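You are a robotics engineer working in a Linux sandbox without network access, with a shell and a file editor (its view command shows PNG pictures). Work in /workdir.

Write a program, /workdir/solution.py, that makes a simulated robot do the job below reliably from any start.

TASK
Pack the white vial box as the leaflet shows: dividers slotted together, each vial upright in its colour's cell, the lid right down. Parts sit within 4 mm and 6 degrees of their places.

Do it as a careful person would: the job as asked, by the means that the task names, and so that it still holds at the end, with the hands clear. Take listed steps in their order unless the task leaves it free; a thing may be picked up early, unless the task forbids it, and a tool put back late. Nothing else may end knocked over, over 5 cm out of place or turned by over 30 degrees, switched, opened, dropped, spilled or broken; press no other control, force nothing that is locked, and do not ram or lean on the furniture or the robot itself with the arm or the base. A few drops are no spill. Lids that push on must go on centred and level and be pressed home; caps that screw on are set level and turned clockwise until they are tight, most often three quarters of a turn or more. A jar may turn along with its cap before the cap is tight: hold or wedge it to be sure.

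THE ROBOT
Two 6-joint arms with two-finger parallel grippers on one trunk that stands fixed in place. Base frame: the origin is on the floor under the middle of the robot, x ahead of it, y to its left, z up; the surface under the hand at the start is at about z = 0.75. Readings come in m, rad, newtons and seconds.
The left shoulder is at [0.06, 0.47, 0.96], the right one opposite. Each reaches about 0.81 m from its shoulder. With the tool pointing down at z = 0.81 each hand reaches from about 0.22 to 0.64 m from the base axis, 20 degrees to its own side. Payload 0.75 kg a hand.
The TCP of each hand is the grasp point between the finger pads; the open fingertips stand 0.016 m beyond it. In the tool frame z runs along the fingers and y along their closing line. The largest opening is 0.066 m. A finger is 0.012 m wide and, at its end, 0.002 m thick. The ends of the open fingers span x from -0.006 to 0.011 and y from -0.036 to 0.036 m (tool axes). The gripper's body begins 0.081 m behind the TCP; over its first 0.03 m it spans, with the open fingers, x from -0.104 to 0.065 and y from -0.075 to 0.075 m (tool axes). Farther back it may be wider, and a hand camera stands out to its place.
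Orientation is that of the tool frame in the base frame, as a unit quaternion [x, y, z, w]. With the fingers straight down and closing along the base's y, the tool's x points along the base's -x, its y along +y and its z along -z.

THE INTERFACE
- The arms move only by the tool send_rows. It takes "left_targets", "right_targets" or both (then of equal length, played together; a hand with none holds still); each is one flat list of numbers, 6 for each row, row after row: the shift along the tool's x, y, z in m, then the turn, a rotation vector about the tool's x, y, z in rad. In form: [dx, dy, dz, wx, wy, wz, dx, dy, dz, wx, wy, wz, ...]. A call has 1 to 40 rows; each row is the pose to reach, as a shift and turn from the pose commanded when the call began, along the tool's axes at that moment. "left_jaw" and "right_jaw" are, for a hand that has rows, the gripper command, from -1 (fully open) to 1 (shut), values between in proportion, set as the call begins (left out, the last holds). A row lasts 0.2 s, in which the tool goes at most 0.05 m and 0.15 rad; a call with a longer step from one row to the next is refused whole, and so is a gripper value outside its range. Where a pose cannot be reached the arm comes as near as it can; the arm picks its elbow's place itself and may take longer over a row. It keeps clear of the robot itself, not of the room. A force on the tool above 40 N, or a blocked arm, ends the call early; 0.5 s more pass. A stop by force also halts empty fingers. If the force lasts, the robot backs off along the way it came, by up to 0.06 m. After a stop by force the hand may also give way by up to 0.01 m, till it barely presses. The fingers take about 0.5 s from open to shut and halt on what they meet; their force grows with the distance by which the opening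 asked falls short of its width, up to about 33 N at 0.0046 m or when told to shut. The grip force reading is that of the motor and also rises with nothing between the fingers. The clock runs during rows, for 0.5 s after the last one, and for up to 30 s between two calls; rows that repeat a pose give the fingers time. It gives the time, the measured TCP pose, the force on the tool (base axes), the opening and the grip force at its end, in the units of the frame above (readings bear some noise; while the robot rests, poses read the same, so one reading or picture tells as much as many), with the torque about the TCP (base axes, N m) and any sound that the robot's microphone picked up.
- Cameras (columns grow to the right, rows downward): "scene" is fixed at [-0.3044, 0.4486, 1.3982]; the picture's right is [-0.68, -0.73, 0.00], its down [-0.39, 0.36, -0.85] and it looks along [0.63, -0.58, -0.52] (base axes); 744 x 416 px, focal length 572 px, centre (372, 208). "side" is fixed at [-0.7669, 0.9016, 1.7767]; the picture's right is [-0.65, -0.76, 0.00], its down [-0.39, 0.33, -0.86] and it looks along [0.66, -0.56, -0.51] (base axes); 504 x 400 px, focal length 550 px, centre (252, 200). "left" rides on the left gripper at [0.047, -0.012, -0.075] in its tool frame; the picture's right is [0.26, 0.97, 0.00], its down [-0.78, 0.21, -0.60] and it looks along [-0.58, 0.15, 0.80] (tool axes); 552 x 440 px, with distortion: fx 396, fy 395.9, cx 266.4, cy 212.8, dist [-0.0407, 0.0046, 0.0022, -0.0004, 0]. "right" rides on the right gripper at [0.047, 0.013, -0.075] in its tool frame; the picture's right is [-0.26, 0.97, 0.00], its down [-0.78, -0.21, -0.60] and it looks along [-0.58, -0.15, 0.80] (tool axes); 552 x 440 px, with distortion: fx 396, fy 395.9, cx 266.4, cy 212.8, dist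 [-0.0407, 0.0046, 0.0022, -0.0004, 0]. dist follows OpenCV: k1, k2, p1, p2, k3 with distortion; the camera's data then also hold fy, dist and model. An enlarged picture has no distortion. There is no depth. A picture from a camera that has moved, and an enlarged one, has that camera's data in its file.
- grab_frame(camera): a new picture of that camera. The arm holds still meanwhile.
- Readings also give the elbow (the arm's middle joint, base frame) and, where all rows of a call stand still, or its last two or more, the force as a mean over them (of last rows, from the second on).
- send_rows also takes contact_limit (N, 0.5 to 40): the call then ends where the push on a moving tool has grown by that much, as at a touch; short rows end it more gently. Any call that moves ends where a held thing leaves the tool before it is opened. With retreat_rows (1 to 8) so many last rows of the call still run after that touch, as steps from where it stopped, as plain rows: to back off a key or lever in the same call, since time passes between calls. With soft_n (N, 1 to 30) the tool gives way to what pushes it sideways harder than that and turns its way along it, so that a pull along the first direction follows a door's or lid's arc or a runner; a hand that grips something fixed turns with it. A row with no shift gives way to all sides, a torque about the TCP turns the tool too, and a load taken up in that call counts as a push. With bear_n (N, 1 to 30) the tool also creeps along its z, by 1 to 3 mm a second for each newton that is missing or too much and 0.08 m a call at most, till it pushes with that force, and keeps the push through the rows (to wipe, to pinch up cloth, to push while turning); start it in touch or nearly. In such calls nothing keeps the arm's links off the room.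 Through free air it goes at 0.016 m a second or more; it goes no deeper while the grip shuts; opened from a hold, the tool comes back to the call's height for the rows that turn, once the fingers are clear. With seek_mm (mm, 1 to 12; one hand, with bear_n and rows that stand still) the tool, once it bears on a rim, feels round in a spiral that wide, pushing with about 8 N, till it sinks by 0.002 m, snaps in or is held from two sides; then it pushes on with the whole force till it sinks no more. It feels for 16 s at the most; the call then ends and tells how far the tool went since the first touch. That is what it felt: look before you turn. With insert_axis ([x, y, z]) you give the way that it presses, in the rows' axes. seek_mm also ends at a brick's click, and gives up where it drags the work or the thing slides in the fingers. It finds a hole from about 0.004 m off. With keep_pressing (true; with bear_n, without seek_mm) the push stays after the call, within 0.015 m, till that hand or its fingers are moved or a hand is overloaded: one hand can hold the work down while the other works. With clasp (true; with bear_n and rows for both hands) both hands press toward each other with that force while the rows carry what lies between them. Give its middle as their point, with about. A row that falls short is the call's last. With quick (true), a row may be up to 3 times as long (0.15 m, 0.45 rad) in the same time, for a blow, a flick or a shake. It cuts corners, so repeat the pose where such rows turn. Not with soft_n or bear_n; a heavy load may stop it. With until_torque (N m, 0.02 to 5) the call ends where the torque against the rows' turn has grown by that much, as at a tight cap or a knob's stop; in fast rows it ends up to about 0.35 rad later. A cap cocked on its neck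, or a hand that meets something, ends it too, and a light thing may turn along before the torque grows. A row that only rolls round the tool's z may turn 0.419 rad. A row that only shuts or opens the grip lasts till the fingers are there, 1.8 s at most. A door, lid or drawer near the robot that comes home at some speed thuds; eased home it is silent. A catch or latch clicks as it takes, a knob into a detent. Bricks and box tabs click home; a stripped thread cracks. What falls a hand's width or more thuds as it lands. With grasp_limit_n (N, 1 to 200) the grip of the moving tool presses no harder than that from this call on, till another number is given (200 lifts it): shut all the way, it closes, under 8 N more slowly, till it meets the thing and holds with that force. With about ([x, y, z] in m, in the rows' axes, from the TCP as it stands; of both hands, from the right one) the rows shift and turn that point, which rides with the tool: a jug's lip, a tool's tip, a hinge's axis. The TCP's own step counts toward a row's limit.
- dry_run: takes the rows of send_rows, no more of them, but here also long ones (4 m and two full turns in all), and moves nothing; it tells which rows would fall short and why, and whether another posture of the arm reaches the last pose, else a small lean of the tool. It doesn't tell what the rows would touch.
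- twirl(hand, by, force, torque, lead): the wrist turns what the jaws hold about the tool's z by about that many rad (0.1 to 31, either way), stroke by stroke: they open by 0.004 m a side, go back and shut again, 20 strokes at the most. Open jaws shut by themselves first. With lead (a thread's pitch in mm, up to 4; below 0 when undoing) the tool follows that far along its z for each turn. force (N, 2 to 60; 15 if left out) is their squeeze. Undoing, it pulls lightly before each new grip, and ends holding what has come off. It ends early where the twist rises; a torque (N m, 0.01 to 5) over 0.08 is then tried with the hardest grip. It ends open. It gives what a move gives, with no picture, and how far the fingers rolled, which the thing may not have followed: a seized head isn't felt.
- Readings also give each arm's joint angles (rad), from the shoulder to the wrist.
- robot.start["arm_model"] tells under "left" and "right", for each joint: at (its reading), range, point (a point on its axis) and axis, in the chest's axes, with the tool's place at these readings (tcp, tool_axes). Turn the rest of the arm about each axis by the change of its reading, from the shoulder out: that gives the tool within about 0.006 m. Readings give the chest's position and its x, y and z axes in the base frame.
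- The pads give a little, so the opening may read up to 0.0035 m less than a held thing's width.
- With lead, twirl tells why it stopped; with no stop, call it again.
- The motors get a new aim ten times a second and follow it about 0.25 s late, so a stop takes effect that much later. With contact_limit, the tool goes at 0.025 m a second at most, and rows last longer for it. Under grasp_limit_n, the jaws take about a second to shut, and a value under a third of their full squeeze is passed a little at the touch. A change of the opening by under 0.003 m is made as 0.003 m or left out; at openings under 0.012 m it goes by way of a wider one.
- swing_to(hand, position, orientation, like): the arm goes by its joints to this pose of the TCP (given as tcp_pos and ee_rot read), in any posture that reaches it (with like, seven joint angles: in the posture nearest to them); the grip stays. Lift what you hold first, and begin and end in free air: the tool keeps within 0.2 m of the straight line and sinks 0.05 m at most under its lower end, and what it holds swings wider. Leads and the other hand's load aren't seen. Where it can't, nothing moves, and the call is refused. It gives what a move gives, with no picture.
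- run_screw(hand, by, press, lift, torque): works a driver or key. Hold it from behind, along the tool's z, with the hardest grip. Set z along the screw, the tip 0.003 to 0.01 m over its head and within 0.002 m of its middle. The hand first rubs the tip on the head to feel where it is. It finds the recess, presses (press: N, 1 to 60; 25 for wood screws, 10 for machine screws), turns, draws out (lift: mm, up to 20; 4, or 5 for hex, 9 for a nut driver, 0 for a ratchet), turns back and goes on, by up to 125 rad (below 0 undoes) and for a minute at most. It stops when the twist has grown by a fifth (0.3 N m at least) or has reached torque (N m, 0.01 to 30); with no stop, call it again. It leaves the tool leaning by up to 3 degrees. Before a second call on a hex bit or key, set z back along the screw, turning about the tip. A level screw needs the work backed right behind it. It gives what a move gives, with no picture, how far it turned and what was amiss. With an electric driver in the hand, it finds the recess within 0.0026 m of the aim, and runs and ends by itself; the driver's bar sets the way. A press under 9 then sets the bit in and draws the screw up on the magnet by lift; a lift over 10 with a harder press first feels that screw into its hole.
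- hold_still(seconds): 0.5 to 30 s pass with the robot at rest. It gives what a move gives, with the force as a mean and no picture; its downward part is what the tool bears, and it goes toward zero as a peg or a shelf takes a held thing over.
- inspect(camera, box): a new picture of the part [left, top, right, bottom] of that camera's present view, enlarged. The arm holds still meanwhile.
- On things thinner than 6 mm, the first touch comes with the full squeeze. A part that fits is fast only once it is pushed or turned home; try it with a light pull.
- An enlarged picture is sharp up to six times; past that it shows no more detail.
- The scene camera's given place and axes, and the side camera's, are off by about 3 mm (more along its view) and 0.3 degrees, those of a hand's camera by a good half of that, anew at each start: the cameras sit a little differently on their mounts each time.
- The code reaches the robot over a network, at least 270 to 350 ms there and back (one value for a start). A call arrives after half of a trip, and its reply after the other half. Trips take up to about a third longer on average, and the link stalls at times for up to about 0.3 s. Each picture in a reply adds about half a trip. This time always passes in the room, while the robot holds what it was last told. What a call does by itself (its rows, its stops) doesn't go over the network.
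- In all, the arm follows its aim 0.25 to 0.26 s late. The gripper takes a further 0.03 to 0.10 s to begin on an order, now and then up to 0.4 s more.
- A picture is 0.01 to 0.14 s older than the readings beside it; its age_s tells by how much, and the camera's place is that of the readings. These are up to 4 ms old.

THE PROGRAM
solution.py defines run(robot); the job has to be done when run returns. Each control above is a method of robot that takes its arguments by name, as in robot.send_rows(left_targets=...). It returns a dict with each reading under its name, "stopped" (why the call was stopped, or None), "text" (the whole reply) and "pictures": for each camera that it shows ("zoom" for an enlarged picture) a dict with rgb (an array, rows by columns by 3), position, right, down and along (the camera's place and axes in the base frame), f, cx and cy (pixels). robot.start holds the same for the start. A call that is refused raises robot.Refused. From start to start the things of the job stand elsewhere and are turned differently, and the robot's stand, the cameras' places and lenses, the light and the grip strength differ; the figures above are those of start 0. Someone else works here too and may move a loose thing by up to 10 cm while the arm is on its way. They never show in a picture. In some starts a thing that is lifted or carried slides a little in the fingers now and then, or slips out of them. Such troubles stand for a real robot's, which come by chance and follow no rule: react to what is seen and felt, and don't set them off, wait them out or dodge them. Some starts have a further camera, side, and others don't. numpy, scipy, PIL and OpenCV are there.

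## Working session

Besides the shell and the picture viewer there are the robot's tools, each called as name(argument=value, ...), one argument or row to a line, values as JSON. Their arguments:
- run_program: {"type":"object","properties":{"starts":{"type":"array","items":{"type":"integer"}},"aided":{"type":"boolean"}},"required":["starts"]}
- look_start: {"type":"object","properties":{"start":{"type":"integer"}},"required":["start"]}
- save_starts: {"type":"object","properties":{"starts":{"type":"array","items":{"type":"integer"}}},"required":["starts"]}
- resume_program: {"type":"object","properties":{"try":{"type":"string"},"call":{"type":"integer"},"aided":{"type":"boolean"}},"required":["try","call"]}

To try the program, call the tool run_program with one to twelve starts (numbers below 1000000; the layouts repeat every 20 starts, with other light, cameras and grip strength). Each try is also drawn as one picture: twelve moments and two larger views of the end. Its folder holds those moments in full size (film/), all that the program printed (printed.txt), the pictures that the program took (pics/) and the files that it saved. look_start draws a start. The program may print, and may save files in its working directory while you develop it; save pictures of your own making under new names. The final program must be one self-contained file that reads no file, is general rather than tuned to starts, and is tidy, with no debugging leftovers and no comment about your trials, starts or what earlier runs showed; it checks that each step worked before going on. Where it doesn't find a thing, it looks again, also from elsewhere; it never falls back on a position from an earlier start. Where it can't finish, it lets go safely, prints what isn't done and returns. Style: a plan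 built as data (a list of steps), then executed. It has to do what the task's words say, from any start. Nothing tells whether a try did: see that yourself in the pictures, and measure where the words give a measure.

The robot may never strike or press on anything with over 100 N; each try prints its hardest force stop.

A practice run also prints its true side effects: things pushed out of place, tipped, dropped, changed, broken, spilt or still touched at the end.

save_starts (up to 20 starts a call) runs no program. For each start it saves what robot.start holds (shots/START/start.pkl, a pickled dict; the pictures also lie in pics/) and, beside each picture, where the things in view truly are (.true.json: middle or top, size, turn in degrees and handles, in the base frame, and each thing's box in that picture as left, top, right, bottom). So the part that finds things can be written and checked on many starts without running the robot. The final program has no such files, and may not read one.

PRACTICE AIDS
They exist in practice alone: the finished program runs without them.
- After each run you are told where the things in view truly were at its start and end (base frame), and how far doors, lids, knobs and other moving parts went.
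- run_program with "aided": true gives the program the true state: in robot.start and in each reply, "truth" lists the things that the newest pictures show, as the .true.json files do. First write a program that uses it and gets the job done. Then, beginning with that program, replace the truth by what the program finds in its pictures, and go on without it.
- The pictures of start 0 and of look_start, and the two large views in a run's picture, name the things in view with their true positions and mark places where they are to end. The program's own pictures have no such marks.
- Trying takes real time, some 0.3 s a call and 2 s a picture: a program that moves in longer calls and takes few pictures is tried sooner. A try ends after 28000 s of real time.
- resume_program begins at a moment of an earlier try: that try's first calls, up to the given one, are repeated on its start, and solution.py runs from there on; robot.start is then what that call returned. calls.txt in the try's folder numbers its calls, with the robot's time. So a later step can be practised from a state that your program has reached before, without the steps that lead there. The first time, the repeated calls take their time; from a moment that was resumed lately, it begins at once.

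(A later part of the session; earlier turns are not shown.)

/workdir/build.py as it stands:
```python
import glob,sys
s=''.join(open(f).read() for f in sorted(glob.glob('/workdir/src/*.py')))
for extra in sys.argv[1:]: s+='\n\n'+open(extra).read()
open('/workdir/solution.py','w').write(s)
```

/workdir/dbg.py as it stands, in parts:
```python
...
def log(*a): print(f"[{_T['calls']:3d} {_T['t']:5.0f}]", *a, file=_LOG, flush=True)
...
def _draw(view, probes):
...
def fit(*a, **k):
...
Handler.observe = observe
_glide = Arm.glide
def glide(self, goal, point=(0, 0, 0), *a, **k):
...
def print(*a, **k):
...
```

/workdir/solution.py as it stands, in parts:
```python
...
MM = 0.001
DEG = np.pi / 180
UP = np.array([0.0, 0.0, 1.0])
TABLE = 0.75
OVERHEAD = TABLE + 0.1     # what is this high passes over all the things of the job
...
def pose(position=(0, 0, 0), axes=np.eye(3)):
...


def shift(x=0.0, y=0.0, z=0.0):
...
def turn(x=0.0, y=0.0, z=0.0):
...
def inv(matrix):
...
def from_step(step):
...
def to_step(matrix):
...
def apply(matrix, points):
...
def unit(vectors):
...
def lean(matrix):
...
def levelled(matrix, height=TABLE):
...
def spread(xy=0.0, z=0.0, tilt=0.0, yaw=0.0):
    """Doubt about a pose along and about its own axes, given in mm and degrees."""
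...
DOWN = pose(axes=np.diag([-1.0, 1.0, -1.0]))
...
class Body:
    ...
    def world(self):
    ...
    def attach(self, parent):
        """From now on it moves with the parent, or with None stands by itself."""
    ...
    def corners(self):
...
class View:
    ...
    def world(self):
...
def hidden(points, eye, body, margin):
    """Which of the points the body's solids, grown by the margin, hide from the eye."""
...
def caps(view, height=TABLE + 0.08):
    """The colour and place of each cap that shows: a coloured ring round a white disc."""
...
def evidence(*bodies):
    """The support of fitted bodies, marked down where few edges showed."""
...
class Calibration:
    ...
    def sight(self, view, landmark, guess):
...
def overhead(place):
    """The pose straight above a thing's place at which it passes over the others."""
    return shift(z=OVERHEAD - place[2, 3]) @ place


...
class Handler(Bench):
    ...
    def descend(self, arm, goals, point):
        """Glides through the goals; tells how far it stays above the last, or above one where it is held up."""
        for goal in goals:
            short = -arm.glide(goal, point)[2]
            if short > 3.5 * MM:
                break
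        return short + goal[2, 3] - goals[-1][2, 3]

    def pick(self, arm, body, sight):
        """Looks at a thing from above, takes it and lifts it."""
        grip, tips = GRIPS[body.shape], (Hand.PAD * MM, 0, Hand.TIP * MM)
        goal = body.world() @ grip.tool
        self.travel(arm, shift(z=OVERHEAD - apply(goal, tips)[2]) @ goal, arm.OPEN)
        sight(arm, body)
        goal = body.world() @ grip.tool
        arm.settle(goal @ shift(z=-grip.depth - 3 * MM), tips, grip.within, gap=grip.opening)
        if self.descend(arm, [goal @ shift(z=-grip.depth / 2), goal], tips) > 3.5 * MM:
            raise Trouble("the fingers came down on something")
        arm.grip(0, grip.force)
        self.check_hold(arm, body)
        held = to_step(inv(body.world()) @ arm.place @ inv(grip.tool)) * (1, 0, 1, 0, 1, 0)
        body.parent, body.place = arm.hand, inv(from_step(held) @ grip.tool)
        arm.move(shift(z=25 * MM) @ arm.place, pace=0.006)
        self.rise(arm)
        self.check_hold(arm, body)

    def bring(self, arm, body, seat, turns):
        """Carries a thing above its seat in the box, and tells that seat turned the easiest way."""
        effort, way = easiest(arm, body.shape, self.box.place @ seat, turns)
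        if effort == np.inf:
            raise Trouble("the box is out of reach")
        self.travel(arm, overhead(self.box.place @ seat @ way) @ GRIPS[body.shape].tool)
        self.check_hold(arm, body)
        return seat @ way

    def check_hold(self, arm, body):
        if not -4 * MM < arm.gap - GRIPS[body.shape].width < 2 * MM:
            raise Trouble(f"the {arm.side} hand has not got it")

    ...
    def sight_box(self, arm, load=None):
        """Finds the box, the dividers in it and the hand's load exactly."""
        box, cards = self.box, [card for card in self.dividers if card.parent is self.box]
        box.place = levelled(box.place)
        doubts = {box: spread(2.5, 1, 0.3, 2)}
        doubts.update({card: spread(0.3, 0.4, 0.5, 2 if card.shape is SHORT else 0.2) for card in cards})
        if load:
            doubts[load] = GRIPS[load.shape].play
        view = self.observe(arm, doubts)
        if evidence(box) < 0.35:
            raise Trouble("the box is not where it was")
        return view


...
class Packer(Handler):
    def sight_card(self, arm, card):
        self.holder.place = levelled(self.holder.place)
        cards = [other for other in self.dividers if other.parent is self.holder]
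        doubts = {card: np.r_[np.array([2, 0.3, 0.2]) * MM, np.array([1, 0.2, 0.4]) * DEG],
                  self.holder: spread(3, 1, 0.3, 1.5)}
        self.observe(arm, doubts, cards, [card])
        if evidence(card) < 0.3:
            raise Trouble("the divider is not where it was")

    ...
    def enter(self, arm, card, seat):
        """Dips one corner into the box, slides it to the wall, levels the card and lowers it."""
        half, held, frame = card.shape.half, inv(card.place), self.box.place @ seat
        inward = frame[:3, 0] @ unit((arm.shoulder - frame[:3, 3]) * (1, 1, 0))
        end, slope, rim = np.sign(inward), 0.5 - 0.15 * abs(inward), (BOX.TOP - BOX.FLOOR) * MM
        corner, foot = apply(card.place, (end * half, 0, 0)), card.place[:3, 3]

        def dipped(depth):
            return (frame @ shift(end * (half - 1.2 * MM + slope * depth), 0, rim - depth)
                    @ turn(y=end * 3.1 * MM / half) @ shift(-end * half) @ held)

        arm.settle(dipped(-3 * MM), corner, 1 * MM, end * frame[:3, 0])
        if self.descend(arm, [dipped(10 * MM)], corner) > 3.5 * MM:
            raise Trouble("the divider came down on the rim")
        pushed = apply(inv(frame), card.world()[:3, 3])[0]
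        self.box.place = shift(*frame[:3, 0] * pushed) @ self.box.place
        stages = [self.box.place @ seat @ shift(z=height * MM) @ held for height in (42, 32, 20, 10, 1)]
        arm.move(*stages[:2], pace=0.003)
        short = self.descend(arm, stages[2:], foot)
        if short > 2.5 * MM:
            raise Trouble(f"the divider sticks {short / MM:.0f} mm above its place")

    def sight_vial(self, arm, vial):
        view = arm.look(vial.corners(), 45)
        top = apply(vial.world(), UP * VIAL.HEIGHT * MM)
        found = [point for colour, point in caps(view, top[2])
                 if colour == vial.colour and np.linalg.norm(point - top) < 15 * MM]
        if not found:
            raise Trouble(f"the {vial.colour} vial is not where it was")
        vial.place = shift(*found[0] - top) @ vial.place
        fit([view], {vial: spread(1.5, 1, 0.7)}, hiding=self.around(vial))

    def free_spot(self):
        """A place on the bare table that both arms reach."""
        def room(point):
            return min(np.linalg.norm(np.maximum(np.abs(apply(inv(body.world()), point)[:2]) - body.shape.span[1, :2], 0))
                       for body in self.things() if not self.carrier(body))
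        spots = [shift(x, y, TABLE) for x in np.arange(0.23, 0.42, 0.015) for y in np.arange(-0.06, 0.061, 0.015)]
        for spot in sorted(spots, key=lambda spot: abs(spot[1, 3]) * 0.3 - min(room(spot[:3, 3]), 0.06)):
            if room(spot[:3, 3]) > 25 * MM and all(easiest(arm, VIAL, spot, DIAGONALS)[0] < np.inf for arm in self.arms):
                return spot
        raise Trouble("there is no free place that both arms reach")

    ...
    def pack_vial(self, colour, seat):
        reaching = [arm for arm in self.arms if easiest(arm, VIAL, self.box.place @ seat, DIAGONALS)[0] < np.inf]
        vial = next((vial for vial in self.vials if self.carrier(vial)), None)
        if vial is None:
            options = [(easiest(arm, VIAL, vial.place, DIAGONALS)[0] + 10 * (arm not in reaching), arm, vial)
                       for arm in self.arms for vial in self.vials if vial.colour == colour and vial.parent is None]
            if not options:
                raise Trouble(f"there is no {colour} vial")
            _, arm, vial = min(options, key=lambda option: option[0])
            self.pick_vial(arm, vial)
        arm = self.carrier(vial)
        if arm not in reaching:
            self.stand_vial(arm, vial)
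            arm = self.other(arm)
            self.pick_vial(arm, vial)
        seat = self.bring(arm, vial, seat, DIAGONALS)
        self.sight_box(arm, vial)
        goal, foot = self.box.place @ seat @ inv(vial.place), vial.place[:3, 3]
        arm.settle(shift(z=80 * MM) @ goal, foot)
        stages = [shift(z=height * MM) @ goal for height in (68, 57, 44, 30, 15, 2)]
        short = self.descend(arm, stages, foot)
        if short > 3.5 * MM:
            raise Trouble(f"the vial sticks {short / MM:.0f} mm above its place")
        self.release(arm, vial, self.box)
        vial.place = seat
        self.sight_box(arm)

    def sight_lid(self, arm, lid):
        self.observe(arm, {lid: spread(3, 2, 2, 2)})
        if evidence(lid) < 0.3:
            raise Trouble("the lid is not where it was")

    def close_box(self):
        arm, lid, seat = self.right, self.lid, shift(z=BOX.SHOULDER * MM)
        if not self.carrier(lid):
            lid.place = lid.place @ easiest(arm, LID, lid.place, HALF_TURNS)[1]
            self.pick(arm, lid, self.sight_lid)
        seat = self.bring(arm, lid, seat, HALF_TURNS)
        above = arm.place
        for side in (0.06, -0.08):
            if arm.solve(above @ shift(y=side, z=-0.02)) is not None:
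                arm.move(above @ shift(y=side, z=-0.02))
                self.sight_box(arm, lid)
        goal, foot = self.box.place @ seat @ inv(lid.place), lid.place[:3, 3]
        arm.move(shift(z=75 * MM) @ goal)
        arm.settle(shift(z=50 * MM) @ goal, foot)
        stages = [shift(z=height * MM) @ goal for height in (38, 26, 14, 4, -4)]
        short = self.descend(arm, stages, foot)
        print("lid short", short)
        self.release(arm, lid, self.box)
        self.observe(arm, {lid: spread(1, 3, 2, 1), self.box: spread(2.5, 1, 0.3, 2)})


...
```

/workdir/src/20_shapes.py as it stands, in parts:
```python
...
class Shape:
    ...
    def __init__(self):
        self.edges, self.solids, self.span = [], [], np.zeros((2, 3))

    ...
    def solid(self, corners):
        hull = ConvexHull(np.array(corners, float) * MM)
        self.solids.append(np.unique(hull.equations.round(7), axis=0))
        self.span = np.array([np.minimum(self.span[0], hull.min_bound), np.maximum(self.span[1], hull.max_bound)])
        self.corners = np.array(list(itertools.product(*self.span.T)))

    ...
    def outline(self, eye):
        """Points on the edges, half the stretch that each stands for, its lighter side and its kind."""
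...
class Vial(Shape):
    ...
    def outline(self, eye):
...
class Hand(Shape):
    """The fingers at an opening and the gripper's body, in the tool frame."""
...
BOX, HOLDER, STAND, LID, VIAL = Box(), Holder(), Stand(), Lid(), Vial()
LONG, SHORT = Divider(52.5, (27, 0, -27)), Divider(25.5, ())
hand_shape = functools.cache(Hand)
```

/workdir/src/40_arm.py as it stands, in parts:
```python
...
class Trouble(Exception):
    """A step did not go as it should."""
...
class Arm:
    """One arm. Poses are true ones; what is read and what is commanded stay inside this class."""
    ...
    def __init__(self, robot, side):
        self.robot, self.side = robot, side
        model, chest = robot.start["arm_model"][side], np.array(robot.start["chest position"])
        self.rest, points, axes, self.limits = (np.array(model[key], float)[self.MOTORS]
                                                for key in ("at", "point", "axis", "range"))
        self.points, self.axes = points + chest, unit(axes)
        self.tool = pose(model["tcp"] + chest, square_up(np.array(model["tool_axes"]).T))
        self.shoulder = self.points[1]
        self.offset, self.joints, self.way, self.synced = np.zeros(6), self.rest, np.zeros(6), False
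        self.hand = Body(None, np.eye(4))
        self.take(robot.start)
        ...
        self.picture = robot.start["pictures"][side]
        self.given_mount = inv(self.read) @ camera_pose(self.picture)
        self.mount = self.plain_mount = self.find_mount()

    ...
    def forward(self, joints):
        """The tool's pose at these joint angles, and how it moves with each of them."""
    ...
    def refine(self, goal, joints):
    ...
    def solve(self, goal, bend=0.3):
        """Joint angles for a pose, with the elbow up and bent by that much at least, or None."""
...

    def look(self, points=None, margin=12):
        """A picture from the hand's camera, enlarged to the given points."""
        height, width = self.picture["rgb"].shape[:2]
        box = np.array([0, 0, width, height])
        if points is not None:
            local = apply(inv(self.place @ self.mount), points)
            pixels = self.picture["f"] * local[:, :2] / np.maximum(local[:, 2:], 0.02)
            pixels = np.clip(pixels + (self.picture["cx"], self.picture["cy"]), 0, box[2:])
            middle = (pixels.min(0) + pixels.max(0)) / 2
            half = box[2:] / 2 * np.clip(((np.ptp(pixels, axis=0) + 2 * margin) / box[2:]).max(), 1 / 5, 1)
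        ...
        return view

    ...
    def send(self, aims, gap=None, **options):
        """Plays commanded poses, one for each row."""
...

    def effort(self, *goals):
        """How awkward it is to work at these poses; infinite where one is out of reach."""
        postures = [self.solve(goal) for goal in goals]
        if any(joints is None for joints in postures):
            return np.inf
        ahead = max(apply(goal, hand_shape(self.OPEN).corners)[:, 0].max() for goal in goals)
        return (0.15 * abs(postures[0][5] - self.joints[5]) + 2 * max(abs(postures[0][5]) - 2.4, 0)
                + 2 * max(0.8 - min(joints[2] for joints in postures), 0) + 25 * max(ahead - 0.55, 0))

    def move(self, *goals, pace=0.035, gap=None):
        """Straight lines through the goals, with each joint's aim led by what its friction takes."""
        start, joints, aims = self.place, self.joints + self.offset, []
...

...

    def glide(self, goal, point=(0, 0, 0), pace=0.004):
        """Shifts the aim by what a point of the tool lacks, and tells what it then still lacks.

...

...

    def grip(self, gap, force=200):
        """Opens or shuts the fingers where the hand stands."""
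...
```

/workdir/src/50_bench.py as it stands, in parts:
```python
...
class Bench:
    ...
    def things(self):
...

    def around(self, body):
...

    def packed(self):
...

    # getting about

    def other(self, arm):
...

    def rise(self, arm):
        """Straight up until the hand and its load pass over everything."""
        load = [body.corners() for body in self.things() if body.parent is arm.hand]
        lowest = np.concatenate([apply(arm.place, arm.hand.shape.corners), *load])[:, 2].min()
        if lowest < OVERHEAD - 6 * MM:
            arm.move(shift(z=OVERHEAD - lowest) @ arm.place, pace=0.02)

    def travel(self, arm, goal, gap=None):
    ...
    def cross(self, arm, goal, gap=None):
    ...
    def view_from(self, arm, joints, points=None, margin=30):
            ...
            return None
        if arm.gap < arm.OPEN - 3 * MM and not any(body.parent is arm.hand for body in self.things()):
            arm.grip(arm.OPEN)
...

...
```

View /workdir/v/a.png

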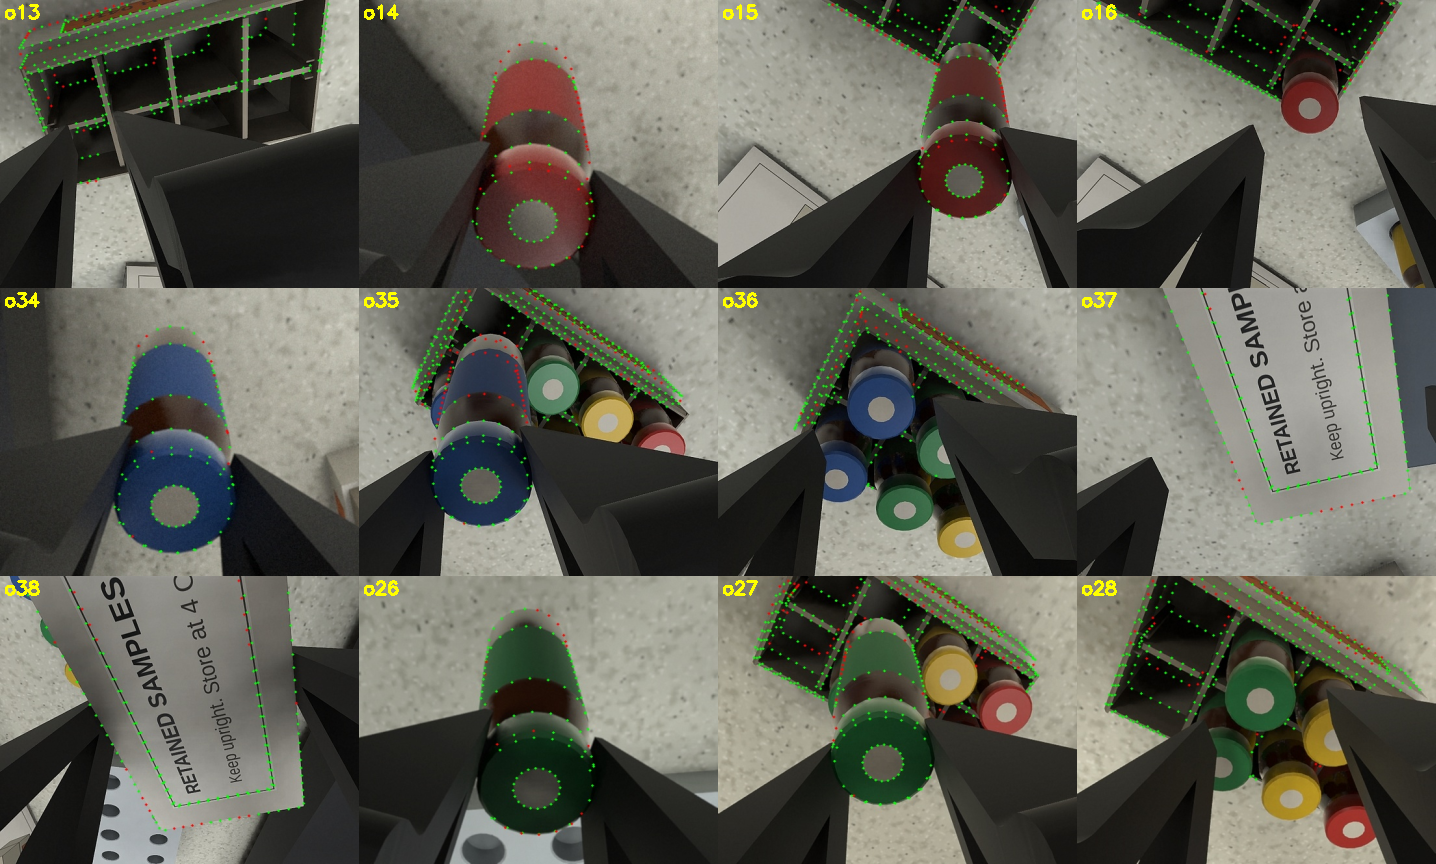

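```bash
cd /workdir && python3 - <<'E'
p='src/20_shapes.py'; s=open(p).read()
s=s.replace("""        self.edges, self.solids, self.span = [], [], np.zeros((2, 3))""","""        self.edges, self.solids, self.vertices = [], [], np.zeros((0, 3))""")
s=s.replace("""        self.span = np.array([np.minimum(self.span[0], hull.min_bound), np.maximum(self.span[1], hull.max_bound)])
""","""        self.vertices = np.concatenate([self.vertices, hull.points])
        self.span = np.array([self.vertices.min(0), self.vertices.max(0)])
""")
open(p,'w').write(s)
p='src/40_arm.py'; s=open(p).read()
a=s.index("    def effort(self"); b=s.index("    def move(self")
s=s[:a]+'''    def effort(self, *goals):
        """How awkward it is to work at these poses; infinite where one is out of reach."""
        postures = [self.solve(goal, 0.45) for goal in goals]
        if any(joints is None for joints in postures):
            return np.inf
        ahead = max(apply(goal, hand_shape(self.OPEN).vertices)[:, 0].max() for goal in goals)
        bend, roll = min(joints[2] for joints in postures) - self.STRAIGHT, postures[0][5]
        return (0.15 * abs(roll - self.joints[5]) + 2 * max(abs(roll) - 2.4, 0)
                + 6 * max(0.8 - bend, 0) + 25 * max(ahead - 0.55, 0))

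'''+s[b:]
a=s.index("    def glide(self"); b=s.index("    def grip(self")
s=s[:a]+'''    def glide(self, goal, point, slack=None):
        """Shifts the aim by what a point of the tool lacks, and tells what it then still lacks.

        The orientation is left alone, which keeps the wrist from wandering. Slack is let out at the end."""
        way = apply(goal, point) - apply(self.place, point)
        count = int(np.linalg.norm(way) / (4 * MM)) + 1
        aims = [shift(*(way * k / count)) @ self.aim for k in range(1, count + 1)]
        self.send(aims if slack is None else aims + [aims[-1], shift(*slack) @ aims[-1]])
        return apply(goal, point) - apply(self.place, point)

    def settle(self, goal, point, within=0.8 * MM, onward=(0, 0, 0), gap=None):
        """Comes down on a pose with the waist, shoulder and elbow all turning, till a point of the tool is right.

        The waist comes from the side that suits the onward way, and is eased so that it does not creep on."""
        tool, jacobian = self.forward(self.refine(goal, self.joints))
        waist, shoulder, elbow = unit(jacobian[:3, :3].T + np.cross(jacobian[3:, :3].T, -0.2 * tool[:3, 2]))
        waist = waist * np.copysign(1, waist @ onward)
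        way = (shoulder + elbow) / -(shoulder + elbow)[2] + 0.4 * waist
        far, near, close = (shift(*(-back * MM * way)) @ goal for back in (26, 14, 7))
        for attempt in range(5):
            self.move(far, near, pace=0.012, gap=gap)
            self.glide(close, point)
            miss = self.glide(goal, point, None if waist @ onward > 0.2 else -2 * MM * waist)
            askew = np.linalg.norm(to_step(inv(self.place) @ goal)[3:])
            if max(np.linalg.norm(miss[:2]), askew / 20) < within * (1 + 0.3 * attempt):
                return
        raise Trouble(f"the {self.side} hand does not come to rest at its place")

'''+s[b:]
s=s.replace('''    def look(self, points=None, margin=12):''','''    def pixels(self, points, place):
        """Where points show in the camera's whole picture, with the hand at a place."""
        local = apply(inv(place @ self.mount), points)
        return self.picture["f"] * local[:, :2] / np.maximum(local[:, 2:], 0.02) + (self.picture["cx"], self.picture["cy"])

    def look(self, points=None, margin=12):''')
s=s.replace('''            local = apply(inv(self.place @ self.mount), points)
            pixels = self.picture["f"] * local[:, :2] / np.maximum(local[:, 2:], 0.02)
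            pixels = np.clip(pixels + (self.picture["cx"], self.picture["cy"]), 0, box[2:])
''','''            pixels = np.clip(self.pixels(points, self.place), 0, box[2:])
''')
s=s.replace('''        height, width = self.picture["rgb"].shape[:2]
        box = np.array([0, 0, width, height])
        if points is not None:''','''        box = np.r_[0, 0, self.size]
        if points is not None and len(points):''')
s=s.replace('''        self.given_mount = inv''','''        self.size = np.array(self.picture["rgb"].shape[1::-1])
        self.given_mount = inv''')
open(p,'w').write(s)
p='src/50_bench.py'; s=open(p).read()
s=s.replace('''        load = [body.corners() for body in self.things() if body.parent is arm.hand]
        lowest = np.concatenate([apply(arm.place, arm.hand.shape.corners), *load])[:, 2].min()
''','''        lowest = min(apply(body.world(), body.shape.vertices)[:, 2].min() for body in (arm.hand, *self.load(arm)))
''')
s=s.replace("not any(body.parent is arm.hand for body in self.things())","not self.load(arm)")
s=s.replace('''    # getting about
''','''    def load(self, arm):
        return [body for body in self.things() if body.parent is arm.hand]

    # getting about
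''')
open(p,'w').write(s)
E
cat > src/60_handling.py <<'E'


# ---------------------------------------------------------------- taking things and putting them down

HALF_TURNS, DIAGONALS, ANY_TURNS = ([turn(z=yaw * DEG) for yaw in yaws]
                                    for yaws in ((0, 180), range(45, 360, 90), range(0, 360, 20)))
TIPS = np.array([Hand.PAD, 0, Hand.TIP]) * MM
HELD_FLAT = np.r_[np.array([1.5, 0.25, 1]) * MM, np.array([0.5, 1.5, 0.4]) * DEG]
HELD_ROUND = np.r_[np.array([2, 0.6, 1]) * MM, np.array([0.7, 2, 0]) * DEG]


def pinch(x, z, tilt=0):
    """The tool's pose on a thing with the fingertips at x and z (mm), leaning about the closing line (degrees)."""
    return shift(x * MM, 0, z * MM) @ turn(y=tilt * DEG) @ DOWN @ shift(*-TIPS)


@dataclasses.dataclass
class Grip:
    """How a kind of thing is held. Lengths are in mm."""

    tools: list          # the tool's poses on it, the upright one first
    turns: list          # turns about its axis that leave it the same
    depth: float         # how far the fingers reach down its sides
    width: float
    opening: float
    within: float        # how well the open fingers have to be centred
    force: float
    play: np.ndarray     # how far it may lie from its usual place in the fingers


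GRIPS = {LONG: Grip([pinch(-40.5, 39)], HALF_TURNS, 11, 2.1, 14, 1.5, 200, HELD_FLAT),
         SHORT: Grip([pinch(-13.5, 39)], HALF_TURNS, 11, 2.1, 14, 1.5, 200, HELD_FLAT),
         VIAL: Grip([pinch(0, 68.5, tilt) for tilt in (0, 12, -12, 24, -24)], ANY_TURNS,
                    9.5, 20.5, 36, 1.2, 200, HELD_ROUND),
         LID: Grip([pinch(0, 35, tilt) for tilt in (0, 12, -12, 24, -24)], HALF_TURNS,
                   16, 61.8, 66, 0.7, 15, HELD_FLAT),
         BOX: Grip([way @ pinch(x, 41, tilt) for tilt in (0, 15, -15) for x in (0, 30, -30) for way in HALF_TURNS],
                   [np.eye(4)], 15, 56.2, 66, 1.5, 10, HELD_FLAT)}


def overhead(place):
    """The pose straight above a thing's place at which it passes over the others."""
    return shift(z=OVERHEAD - place[2, 3]) @ place


def easiest(arm, place, turns, tools):
    """The least effort with which an arm holds a thing at a place and above it; the turn and tool pose for that."""
    best = np.inf, turns[0], tools[0]
    for tool in tools:
        cost = 1.7 * lean(tool @ DOWN) + 5 * np.linalg.norm(apply(tool, TIPS)[:2] - apply(tools[0], TIPS)[:2])
        for way in turns if cost < best[0] else ():
            effort = cost + arm.effort(overhead(place @ way) @ tool, place @ way @ tool)
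            if effort < best[0]:
                best = effort, way, tool
    return best


def clearance(points, body):
    """How far points lie from a body's footprint."""
    local = apply(inv(levelled(body.world())), points)[..., :2]
    return np.linalg.norm(np.maximum(np.abs(local) - body.shape.span[1, :2], 0), axis=-1)


class Handler(Bench):

    def carrier(self, body):
        return next((arm for arm in self.arms if body.parent is arm.hand), None)

    def picture(self, arm, bodies):
        """A picture of what the hand leaves free of the bodies."""
        eye = (arm.place @ arm.mount)[:3, 3]
        points = np.concatenate([apply(body.world(), body.shape.outline(apply(inv(body.world()), eye))[0])
                                 for body in bodies])
        return arm.look(points[~hidden(points, eye, arm.hand, 2 * MM)], 20)

    def observe(self, arm, doubts, seen=(), framed=None):
        """Takes a picture and fits the bodies to it."""
        view = self.picture(arm, framed or doubts)
        fit([view], doubts, seen, self.around(next(iter(doubts))))
        return view

    def clearness(self, arm, goal):
        """How much of the box's edges, in the direction that has the fewest, the camera would see from a pose."""
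        eye, back = (goal @ arm.mount)[:3, 3], arm.place @ inv(goal)
        points, along, _, _ = BOX.outline(apply(inv(self.box.place), eye))
        points = apply(self.box.place, points)
        free = (np.abs(arm.pixels(points, goal) - arm.size / 2) < arm.size / 2 - 8).all(1)
        for body in (arm.hand, *self.load(arm)):
            free[free] = ~hidden(apply(back, points[free]), apply(back, eye), body, 2 * MM)
        for body in (self.box, *self.packed()):
            free[free] = ~hidden(points[free], eye, body, -0.1 * MM)
        return (np.abs(along[free, :2]) > 1e-4).sum(0).min()

    def descend(self, arm, goals, point):
        """Glides through the goals; tells how far it stays above the last, or above one where it is held up."""
        for goal in goals:
            short = -arm.glide(goal, point)[2]
            if short > 3.5 * MM:
                break
        return short + goal[2, 3] - goals[-1][2, 3]

    def grasp(self, arm, body, sight):
        """Looks at a thing from above and takes hold of it."""
        grip = GRIPS[body.shape]
        effort, way, tool = easiest(arm, body.world(), grip.turns, grip.tools)
        if effort == np.inf:
            raise Trouble(f"it is out of the {arm.side} arm's reach")
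        body.place = body.place @ way
        goal = body.world() @ tool
        self.travel(arm, goal @ shift(z=apply(goal, TIPS)[2] - OVERHEAD), arm.OPEN)
        sight(arm, body)
        above, halfway, goal = (body.world() @ shift(z=height * MM) @ tool
                                for height in (grip.depth + 3, grip.depth / 2, 0))
        arm.settle(above, TIPS, grip.within * MM, gap=grip.opening * MM)
        if self.descend(arm, [halfway, goal], TIPS) > 3.5 * MM:
            raise Trouble("the fingers came down on something")
        arm.grip(0, grip.force)
        self.check_hold(arm, body)
        offset = to_step(inv(body.world()) @ arm.place @ inv(tool)) * (1, 0, 1, 0, 1, 0)
        body.parent, body.place = arm.hand, inv(from_step(offset) @ tool)

    def pick(self, arm, body, sight):
        self.grasp(arm, body, sight)
        arm.move(shift(z=25 * MM) @ arm.place, pace=0.006)
        self.rise(arm)
        self.check_hold(arm, body)

    def check_hold(self, arm, body):
        if not -4 < arm.gap / MM - GRIPS[body.shape].width < 2:
            raise Trouble(f"the {arm.side} hand has not got it")

    def bring(self, arm, body, seat, turns, offsets):
        """Carries a thing over its seat in the box and looks at both; tells that seat, turned the easiest way."""
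        tool, options = inv(body.place), []
        for way in turns:
            effort = easiest(arm, self.box.place @ seat, [way], [tool])[0]
            for offset in offsets if effort < np.inf else ():
                goal = overhead(self.box.place @ offset @ seat @ way) @ tool
                if arm.effort(goal) < effort + 1:
                    options.append((effort + 15 / (self.clearness(arm, goal) + 5), way, goal))
        if not options:
            raise Trouble("the box is out of reach")
        _, way, goal = min(options, key=lambda option: option[0])
        self.travel(arm, goal)
        self.check_hold(arm, body)
        self.sight_box(arm)
        return seat @ way

    def put_down(self, arm, body, place):
        """Stands the held thing on the table and lets go."""
        goal = place @ inv(body.place)
        if self.descend(arm, [shift(z=3 * MM) @ goal, shift(z=-1 * MM) @ goal], body.place[:3, 3]) > 5 * MM:
            raise Trouble("it came down on something")
        self.release(arm, body, None)
        body.place = levelled(body.place)

    def release(self, arm, body, parent):
        grip = GRIPS[body.shape]
        body.attach(parent)
        arm.grip(min((grip.width + 11) * MM, arm.OPEN))
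        arm.move(shift(z=(grip.depth + 12) * MM) @ arm.place, pace=0.006)
        self.rise(arm)

    def sight_box(self, arm, _=None):
        """Finds the box, the dividers in it and the hand's load exactly."""
        box, cards = self.box, [card for card in self.dividers if card.parent is self.box]
        box.place = levelled(box.place)
        doubts = {box: spread(2.5, 1, 0.3, 2)}
        doubts.update({card: spread(0.3, 0.4, 0.5, 2 if card.shape is SHORT else 0.2) for card in cards})
        doubts.update({body: GRIPS[body.shape].play for body in self.load(arm)})
        view = self.observe(arm, doubts)
        if evidence(box) < 0.35:
            raise Trouble("the box is not where it was")
        return view
E
cat > src/65_steps.py <<'E'


# ---------------------------------------------------------------- the steps of the job

CELLS = np.array([(27 * column - 40.5, y, BOX.FLOOR) for column in range(4) for y in (13.5, -13.5)]) * MM
EASY_REACH = 0.535     # from the shoulder; within it the hand can be steered finely at any height over the box


class Packer(Handler):

    def stretch(self, place):
        """How far the right arm has to reach for the farthest cell of a box at that place."""
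        return np.linalg.norm((apply(place, CELLS) - self.right.shoulder)[:, :2], axis=1).max()

    def draw_box_near(self):
        """Moves the box along the table until all its cells are within the right arm's easy reach."""
        arm, box = self.right, self.box
        if self.stretch(box.place) < EASY_REACH:
            return
        rim = apply(box.place, BOX.outline(UP)[0][::4])
        others = [body for body in self.things() if body is not box and body.parent is None]
        least = [min(clearance(rim, body).min() - 2 * MM, 15 * MM) for body in others]
        ways = [np.array([x, y, 0]) for x in np.arange(-0.2, 0.05, 0.01) for y in np.arange(-0.2, 0.05, 0.01)]
        ways = [way for way in ways if rim[:, 0].min() + way[0] > 0.22 and all(
            clearance(rim + way * np.linspace(0, 1, 12)[:, None, None], body).min() >= room
            for body, room in zip(others, least))]
        way = min(ways, key=lambda way: np.linalg.norm(way) + 10 * max(
            self.stretch(shift(*way) @ box.place) - EASY_REACH + 12 * MM, 0))
        place = shift(*way) @ levelled(box.place)
        self.grasp(arm, box, self.sight_box)
        arm.move(shift(z=5 * MM) @ arm.place, shift(z=5 * MM) @ place @ inv(box.place), pace=0.008)
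        self.put_down(arm, box, place)
        self.sight_box(arm)

    def sight_card(self, arm, card):
        self.holder.place = levelled(self.holder.place)
        cards = [other for other in self.dividers if other.parent is self.holder]
        doubts = {card: np.r_[np.array([2, 0.3, 0.2]) * MM, np.array([1, 0.2, 0.4]) * DEG],
                  self.holder: spread(3, 1, 0.3, 1.5)}
        self.observe(arm, doubts, cards, [card])
        if evidence(card) < 0.3:
            raise Trouble("the divider is not where it was")

    def set_divider(self, shape, seat):
        arm, grip = self.right, GRIPS[shape]
        if not self.load(arm):
            card = min((card for card in self.dividers if card.shape is shape and card.parent is self.holder),
                       key=lambda card: easiest(arm, card.world(), grip.turns, grip.tools)[0])
            self.pick(arm, card, self.sight_card)
        card, = self.load(arm)
        seat = self.bring(arm, card, seat, HALF_TURNS, [np.eye(4)])
        self.enter(arm, card, seat)
        self.release(arm, card, self.box)
        card.place = seat
        self.sight_box(arm)

    def enter(self, arm, card, seat):
        """Dips one corner into the box, slides it to the wall, levels the card and lowers it."""
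        half, held, frame = card.shape.half, inv(card.place), self.box.place @ seat
        inward = frame[:3, 0] @ unit((arm.shoulder - frame[:3, 3]) * (1, 1, 0))
        end, slope, rim = np.sign(inward), 0.5 - 0.15 * abs(inward), (BOX.TOP - BOX.FLOOR) * MM
        corner, foot = apply(card.place, (end * half, 0, 0)), card.place[:3, 3]

        def dipped(depth):
            return (frame @ shift(end * (half - 1.2 * MM + slope * depth), 0, rim - depth)
                    @ turn(y=end * 3.1 * MM / half) @ shift(-end * half) @ held)

        arm.settle(dipped(-3 * MM), corner, 1 * MM, end * frame[:3, 0])
        if self.descend(arm, [dipped(10 * MM)], corner) > 3.5 * MM:
            raise Trouble("the divider came down on the rim")
        pushed = apply(inv(frame), card.world()[:3, 3])[0]
        self.box.place = shift(*frame[:3, 0] * pushed) @ self.box.place
        stages = [self.box.place @ seat @ shift(z=height * MM) @ held for height in (42, 32, 20, 10, 1)]
        arm.move(*stages[:2], pace=0.003)
        short = self.descend(arm, stages[2:], foot)
        if short > 2.5 * MM:
            raise Trouble(f"the divider sticks {short / MM:.0f} mm above its place")

    def sight_vial(self, arm, vial):
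        view = arm.look(vial.corners(), 45)
        top = apply(vial.world(), UP * VIAL.HEIGHT * MM)
        found = [point for colour, point in caps(view, top[2])
                 if colour == vial.colour and np.linalg.norm(point - top) < 15 * MM]
        if not found:
            raise Trouble(f"the {vial.colour} vial is not where it was")
        vial.place = shift(*found[0] - top) @ vial.place
        fit([view], {vial: spread(1.5, 1, 0.7)}, hiding=self.around(vial))

    def free_spot(self):
        """A place on the bare table that both arms reach."""
        points = np.array([(x, y, TABLE) for x in np.arange(0.22, 0.42, 0.01) for y in np.arange(-0.12, 0.06, 0.01)])
        room = np.min([clearance(points, body) for body in self.things() if not self.carrier(body)], axis=0)
        left, right = (np.linalg.norm((points - arm.shoulder)[:, :2], axis=1) for arm in self.arms)
        cost = np.maximum(0.05 - room, 0) + np.maximum(left - 0.52, 0) + 2 * np.maximum(right - 0.52, 0)
        cost = np.where(room > 24 * MM, cost + 0.05 * np.abs(points[:, 0] - 0.28), np.inf)
        return [shift(*points[k]) for k in np.argsort(cost)[:(cost < np.inf).sum()]]

    def stand_vial(self, arm, vial):
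        """Stands the held vial where the right arm can take it upright."""
        options = ((spot, *easiest(arm, spot, ANY_TURNS, [inv(vial.place)])) for spot in self.free_spot())
        spot = next((spot @ way for spot, effort, way, _ in options if effort < np.inf), None)
        if spot is None:
            raise Trouble("there is no free place to stand the vial")
        self.travel(arm, overhead(spot) @ inv(vial.place))
        self.check_hold(arm, vial)
        self.observe(arm, {vial: GRIPS[VIAL].play})
        arm.move(*(shift(z=height * MM) @ spot @ inv(vial.place) for height in (30, 10)), pace=0.012)
        self.put_down(arm, vial, spot)

    def pack_vial(self, colour, cell):
        grip = GRIPS[VIAL]
        for _ in range(4):
            vial = next((vial for vial in self.vials if self.carrier(vial)), None)
            if vial is None:
                options = [(easiest(arm, vial.place, grip.turns, grip.tools)[0] + 0.9 * (arm is self.left), arm, vial)
                           for arm in self.arms for vial in self.vials if vial.colour == colour and not vial.parent]
                if not options:
                    raise Trouble(f"there is no {colour} vial")
                _, arm, vial = min(options, key=lambda option: option[0])
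                self.pick(arm, vial, self.sight_vial)
            arm = self.carrier(vial)
            if arm is self.right and lean(vial.place @ DOWN) < 8 * DEG:
                break
            self.stand_vial(arm, vial)
        else:
            raise Trouble("the right hand cannot get an upright hold on the vial")
        offsets = [shift(x * MM, y * MM) for x, y in ((0, 0), (15, 15), (15, -15), (-15, 15), (-15, -15))]
        seat = self.bring(arm, vial, shift(*cell), DIAGONALS, offsets)
        goal, foot = self.box.place @ seat @ inv(vial.place), vial.place[:3, 3]
        arm.settle(shift(z=80 * MM) @ goal, foot)
        short = self.descend(arm, [shift(z=height * MM) @ goal for height in (68, 57, 44, 30, 15, 2)], foot)
        if short > 3.5 * MM:
            raise Trouble(f"the vial sticks {short / MM:.0f} mm above its place")
        self.release(arm, vial, self.box)
        vial.place = seat
        self.sight_box(arm)

    def sight_lid(self, arm, lid):
        self.observe(arm, {lid: spread(3, 2, 2, 2)})
        if evidence(lid) < 0.3:
            raise Trouble("the lid is not where it was")

    def close_box(self):
        arm, lid, seat = self.right, self.lid, shift(z=BOX.SHOULDER * MM)
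        if not self.carrier(lid):
            self.pick(arm, lid, self.sight_lid)
        side = -np.sign(self.box.place[0, 1])
        offsets = [shift(x * MM, side * y * MM) for x in range(-60, 61, 30) for y in (80, 105, 130)]
        seat = self.bring(arm, lid, seat, HALF_TURNS, offsets)
        goal, foot = self.box.place @ seat @ inv(lid.place), lid.place[:3, 3]
        arm.move(shift(z=75 * MM) @ goal)
        arm.settle(shift(z=50 * MM) @ goal, foot)
        stages = [shift(z=height * MM) @ goal for height in (38, 26, 14, 4, -4)]
        short = self.descend(arm, stages, foot)
        print("lid short", short)
        self.release(arm, lid, self.box)
        self.observe(arm, {lid: spread(1, 3, 2, 1), self.box: spread(2.5, 1, 0.3, 2)})
E
cat > src/70_plan.py <<'E'


# ---------------------------------------------------------------- the plan

def make_plan():
    floor = BOX.FLOOR * MM
    plan = [("find the things", Packer.get_bearings, ()),
            ("draw the box near", Packer.draw_box_near, ()),
            ("long divider", Packer.set_divider, (LONG, shift(z=floor)))]
    plan += [(f"short divider {k + 1}", Packer.set_divider, (SHORT, shift(x * MM, 0, floor) @ turn(z=np.pi / 2)))
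             for k, x in enumerate((0, -27, 27))]
    plan += [(f"{colour} vial {k + 1}", Packer.pack_vial, (colour, CELLS[2 * column + k]))
             for column, colour in enumerate(HUES) for k in range(2)]
    return plan + [("lid", Packer.close_box, ())]


def run(robot):
    packer, plan = Packer(robot), make_plan()
    for done, (name, action, arguments) in enumerate(plan):
        for _ in range(4):
            try:
                action(packer, *arguments)
                break
            except Trouble as trouble:
                print(f"{name}: {trouble}")
        else:
            print("Not done:", ", ".join(step[0] for step in plan[done:]))
            return
    print("The box is packed.")
E
python3 - <<'E'
p='/workdir/dbg.py'; s=open(p).read()
s=s.replace("""_glide = Arm.glide""","""_sv = Packer.sight_vial
def sight_vial(self, arm, vial):
    before = vial.place.copy(); _sv(self, arm, vial); _N[0] += 1
    cv2.imwrite(f'o{_N[0]:02d}.jpg', _draw(_T['probes'][0].view, _T['probes']))
    log(f'o{_N[0]:02d}', arm.side, 'vial', to_step(inv(before) @ vial.place) / _S, f'sup {vial.support:.2f} n {vial.samples:.0f}', 'tilt', round(lean(arm.place @ DOWN) / DEG), 'at', vial.place[:3, 3] * 1000)
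Packer.sight_vial = sight_vial
_glide = Arm.glide""")
open(p,'w').write(s)
E
python3 build.py dbg.py && python3 -m pyflakes solution.py 2>&1 | head
```

```text
python3.13: No module named pyflakes
```

run_program(
  starts=[11,5,3,2],
)

```text
start 11: the program ran to its end; ended at 105 s after 46 calls; force stops 0; side effects: keep box is still touched; picture: runs/025_start11/film.png
truly, at the start (base frame, m): white vial box middle [0.471, -0.011, 0.778], turned -96.0 degrees; long card divider middle [0.414, -0.227, 0.78], turned -98.0 degrees; short card divider middle [0.357, -0.172, 0.78], turned -98.0 degrees; short card divider middle [0.347, -0.237, 0.78], turned -98.0 degrees; short card divider middle [0.338, -0.302, 0.78], turned -98.0 degrees; white box lid middle [0.547, -0.18, 0.779], turned 35.0 degrees; red sealed vial middle [0.472, 0.265, 0.793], turned -90.0 degrees; red sealed vial middle [0.408, 0.215, 0.793], turned -90.0 degrees; yellow sealed vial middle [0.408, 0.315, 0.793], turned -90.0 degrees; yellow sealed vial middle [0.472, 0.165, 0.793], turned -90.0 degrees; green sealed vial middle [0.436, 0.124, 0.789], turned -113.0 degrees; green sealed vial middle [0.475, 0.44, 0.789], turned 3.0 degrees; blue sealed vial middle [0.472, 0.215, 0.793], turned -90.0 degrees; blue sealed vial middle [0.408, 0.265, 0.793], turned -90.0 degrees; divider holder middle [0.421, -0.248, 0.759], turned -98.0 degrees; vial stand middle [0.44, 0.24, 0.761], turned -90.0 degrees
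truly, at the end (base frame, m): white vial box middle [0.372, -0.108, 0.784], turned -97.0 degrees; long card divider middle [0.412, -0.232, 0.78], turned -96.0 degrees; short card divider middle [0.351, -0.189, 0.78], turned -96.0 degrees; short card divider middle [0.345, -0.245, 0.78], turned -96.0 degrees; short card divider middle [0.338, -0.31, 0.78], turned -96.0 degrees; white box lid middle [0.545, -0.182, 0.779], turned 37.0 degrees; red sealed vial middle [0.472, 0.265, 0.793], turned -90.0 degrees; red sealed vial middle [0.408, 0.215, 0.793], turned -90.0 degrees; yellow sealed vial middle [0.408, 0.315, 0.793], turned -90.0 degrees; yellow sealed vial middle [0.472, 0.165, 0.793], turned -90.0 degrees; green sealed vial middle [0.436, 0.124, 0.789], turned -113.0 degrees; green sealed vial middle [0.475, 0.44, 0.789], turned 3.0 degrees; blue sealed vial middle [0.472, 0.215, 0.793], turned -90.0 degrees; blue sealed vial middle [0.408, 0.265, 0.793], turned -90.0 degrees; divider holder middle [0.42, -0.253, 0.759], turned -96.0 degrees; vial stand middle [0.44, 0.24, 0.761], turned -90.0 degrees
draw the box near: it came down on something
long divider: the box is out of reach
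long divider: the box is out of reach
long divider: the box is out of reach
long divider: the box is out of reach
Not done: long divider, short divider 1, short divider 2, short divider 3, red vial 1, red vial 2, yellow vial 1, yellow vial 2, green vial 1, green vial 2, blue vial 1, blue vial 2, lid

start 5: the program ran to its end; ended at 813 s after 507 calls; force stops 0; side effects: none; picture: runs/025_start5/film.png
truly, at the start (base frame, m): white vial box middle [0.42, -0.2, 0.778], turned -90.0 degrees; long card divider middle [0.362, -0.41, 0.78], turned -82.0 degrees; short card divider middle [0.291, -0.374, 0.78], turned -82.0 degrees; short card divider middle [0.301, -0.439, 0.78], turned -82.0 degrees; short card divider middle [0.31, -0.505, 0.78], turned -82.0 degrees; white box lid middle [0.493, -0.366, 0.78], turned 169.0 degrees; red sealed vial middle [0.422, 0.065, 0.793], turned -90.0 degrees; red sealed vial middle [0.358, 0.015, 0.793], turned -90.0 degrees; yellow sealed vial middle [0.358, 0.115, 0.793], turned -90.0 degrees; yellow sealed vial middle [0.301, -0.137, 0.789], turned 163.0 degrees; green sealed vial middle [0.358, -0.035, 0.793], turned -90.0 degrees; green sealed vial middle [0.422, 0.115, 0.793], turned -90.0 degrees; blue sealed vial middle [0.422, 0.015, 0.793], turned -90.0 degrees; blue sealed vial middle [0.358, 0.065, 0.793], turned -90.0 degrees; vial stand middle [0.39, 0.04, 0.761], turned -90.0 degrees; headspace cap middle [0.605, -0.41, 0.821], turned -90.0 degrees
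truly, at the end (base frame, m): white vial box middle [0.414, -0.203, 0.778], turned -90.0 degrees; long card divider middle [0.414, -0.203, 0.778], turned -89.0 degrees; short card divider middle [0.413, -0.203, 0.778], turned 177.0 degrees; short card divider middle [0.414, -0.229, 0.778], turned 0.0 degrees; short card divider middle [0.413, -0.176, 0.778], turned -1.0 degrees; white box lid middle [0.415, -0.202, 0.809], turned 90.0 degrees; red sealed vial middle [0.399, -0.162, 0.792], turned -135.0 degrees; red sealed vial middle [0.426, -0.162, 0.792], turned -176.0 degrees; yellow sealed vial middle [0.399, -0.189, 0.792], turned -154.0 degrees; yellow sealed vial middle [0.427, -0.189, 0.792], turned 157.0 degrees; green sealed vial middle [0.428, -0.216, 0.792], turned -113.0 degrees; green sealed vial middle [0.4, -0.216, 0.792], turned -66.0 degrees; blue sealed vial middle [0.427, -0.241, 0.792], turned -33.0 degrees; blue sealed vial middle [0.401, -0.241, 0.792], turned -145.0 degrees; vial stand middle [0.389, 0.04, 0.761], turned -90.0 degrees; divider holder middle [0.372, -0.429, 0.759], turned -82.0 degrees
short divider 3: the divider sticks 21 mm above its place
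short divider 3: the divider sticks 21 mm above its place
lid short 0.003961819611578488
The box is packed.

start 3: the program ran to its end; ended at 893 s after 559 calls; force stops 0; side effects: none; picture: runs/025_start3/film.png
truly, at the start (base frame, m): white vial box middle [0.366, -0.039, 0.778], turned -94.0 degrees; long card divider middle [0.315, -0.268, 0.78], turned -96.0 degrees; short card divider middle [0.254, -0.216, 0.78], turned -96.0 degrees; short card divider middle [0.248, -0.281, 0.78], turned -96.0 degrees; short card divider middle [0.242, -0.347, 0.78], turned -96.0 degrees; white box lid middle [0.49, -0.211, 0.775], turned 91.0 degrees; red sealed vial middle [0.372, 0.215, 0.793], turned -90.0 degrees; red sealed vial middle [0.308, 0.165, 0.793], turned -90.0 degrees; yellow sealed vial middle [0.308, 0.265, 0.793], turned -90.0 degrees; yellow sealed vial middle [0.28, 0.029, 0.789], turned -179.0 degrees; green sealed vial middle [0.236, 0.064, 0.789], turned -6.0 degrees; green sealed vial middle [0.324, 0.372, 0.789], turned 143.0 degrees; blue sealed vial middle [0.372, 0.165, 0.793], turned -90.0 degrees; blue sealed vial middle [0.308, 0.215, 0.793], turned -90.0 degrees; vial stand middle [0.34, 0.19, 0.761], turned -90.0 degrees; vial box leaflet middle [0.58, 0.23, 0.883], turned -94.0 degrees
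truly, at the end (base frame, m): white vial box middle [0.348, -0.087, 0.778], turned -93.0 degrees; long card divider middle [0.348, -0.086, 0.778], turned -93.0 degrees; short card divider middle [0.348, -0.086, 0.778], turned 177.0 degrees; short card divider middle [0.347, -0.113, 0.778], turned -3.0 degrees; short card divider middle [0.35, -0.06, 0.778], turned -3.0 degrees; white box lid middle [0.349, -0.086, 0.809], turned 87.0 degrees; red sealed vial middle [0.365, -0.048, 0.792], turned 165.0 degrees; red sealed vial middle [0.338, -0.046, 0.792], turned -117.0 degrees; yellow sealed vial middle [0.335, -0.072, 0.792], turned -123.0 degrees; yellow sealed vial middle [0.363, -0.074, 0.792], turned -27.0 degrees; green sealed vial middle [0.36, -0.1, 0.792], turned 0.0 degrees; green sealed vial middle [0.333, -0.099, 0.792], turned 96.0 degrees; blue sealed vial middle [0.333, -0.128, 0.792], turned -32.0 degrees; blue sealed vial middle [0.359, -0.127, 0.792], turned -118.0 degrees; vial cap middle [0.554, -0.1, 0.782], turned -90.0 degrees; vial cap middle [0.554, -0.143, 0.782], turned -90.0 degrees
long divider: the divider came down on the rim
lid short 0.02460864844487598
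The box is packed.

start 2: the program ran to its end; ended at 928 s after 543 calls; force stops 0; side effects: none; picture: runs/025_start2/film.png
truly, at the start (base frame, m): white vial box middle [0.371, -0.168, 0.778], turned -75.0 degrees; long card divider middle [0.322, -0.368, 0.78], turned -93.0 degrees; short card divider middle [0.26, -0.319, 0.78], turned -93.0 degrees; short card divider middle [0.257, -0.385, 0.78], turned -93.0 degrees; short card divider middle [0.254, -0.451, 0.78], turned -93.0 degrees; white box lid middle [0.431, -0.38, 0.78], turned -105.0 degrees; red sealed vial middle [0.372, 0.115, 0.793], turned -90.0 degrees; red sealed vial middle [0.308, 0.065, 0.793], turned -90.0 degrees; yellow sealed vial middle [0.308, 0.165, 0.793], turned -90.0 degrees; yellow sealed vial middle [0.355, -0.023, 0.789], turned 152.0 degrees; green sealed vial middle [0.216, -0.067, 0.789], turned 136.0 degrees; green sealed vial middle [0.372, 0.165, 0.793], turned -90.0 degrees; blue sealed vial middle [0.372, 0.065, 0.793], turned -90.0 degrees; blue sealed vial middle [0.308, 0.115, 0.793], turned -90.0 degrees; headspace cap middle [0.555, -0.36, 0.821], turned -90.0 degrees; headspace cap middle [0.563, -0.412, 0.821], turned -90.0 degrees
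truly, at the end (base frame, m): white vial box middle [0.371, -0.176, 0.778], turned -76.0 degrees; long card divider middle [0.372, -0.176, 0.778], turned -76.0 degrees; short card divider middle [0.378, -0.202, 0.778], turned -165.0 degrees; short card divider middle [0.372, -0.177, 0.778], turned -166.0 degrees; white box lid middle [0.371, -0.176, 0.809], turned -76.0 degrees; red sealed vial middle [0.35, -0.139, 0.792], turned -141.0 degrees; red sealed vial middle [0.375, -0.135, 0.792], turned -142.0 degrees; yellow sealed vial middle [0.356, -0.166, 0.792], turned -141.0 degrees; yellow sealed vial middle [0.381, -0.16, 0.792], turned 160.0 degrees; green sealed vial middle [0.388, -0.186, 0.792], turned 125.0 degrees; green sealed vial middle [0.363, -0.193, 0.792], turned -139.0 degrees; blue sealed vial middle [0.394, -0.212, 0.792], turned -140.0 degrees; blue sealed vial middle [0.37, -0.22, 0.792], turned -51.0 degrees; vial cap middle [0.554, -0.2, 0.782], turned -90.0 degrees; vial cap middle [0.554, -0.243, 0.782], turned -90.0 degrees; vial cap middle [0.554, -0.3, 0.782], turned -90.0 degrees
long divider: the divider came down on the rim
long divider: the divider came down on the rim
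lid short 0.02409792485709772
The box is packed.
```

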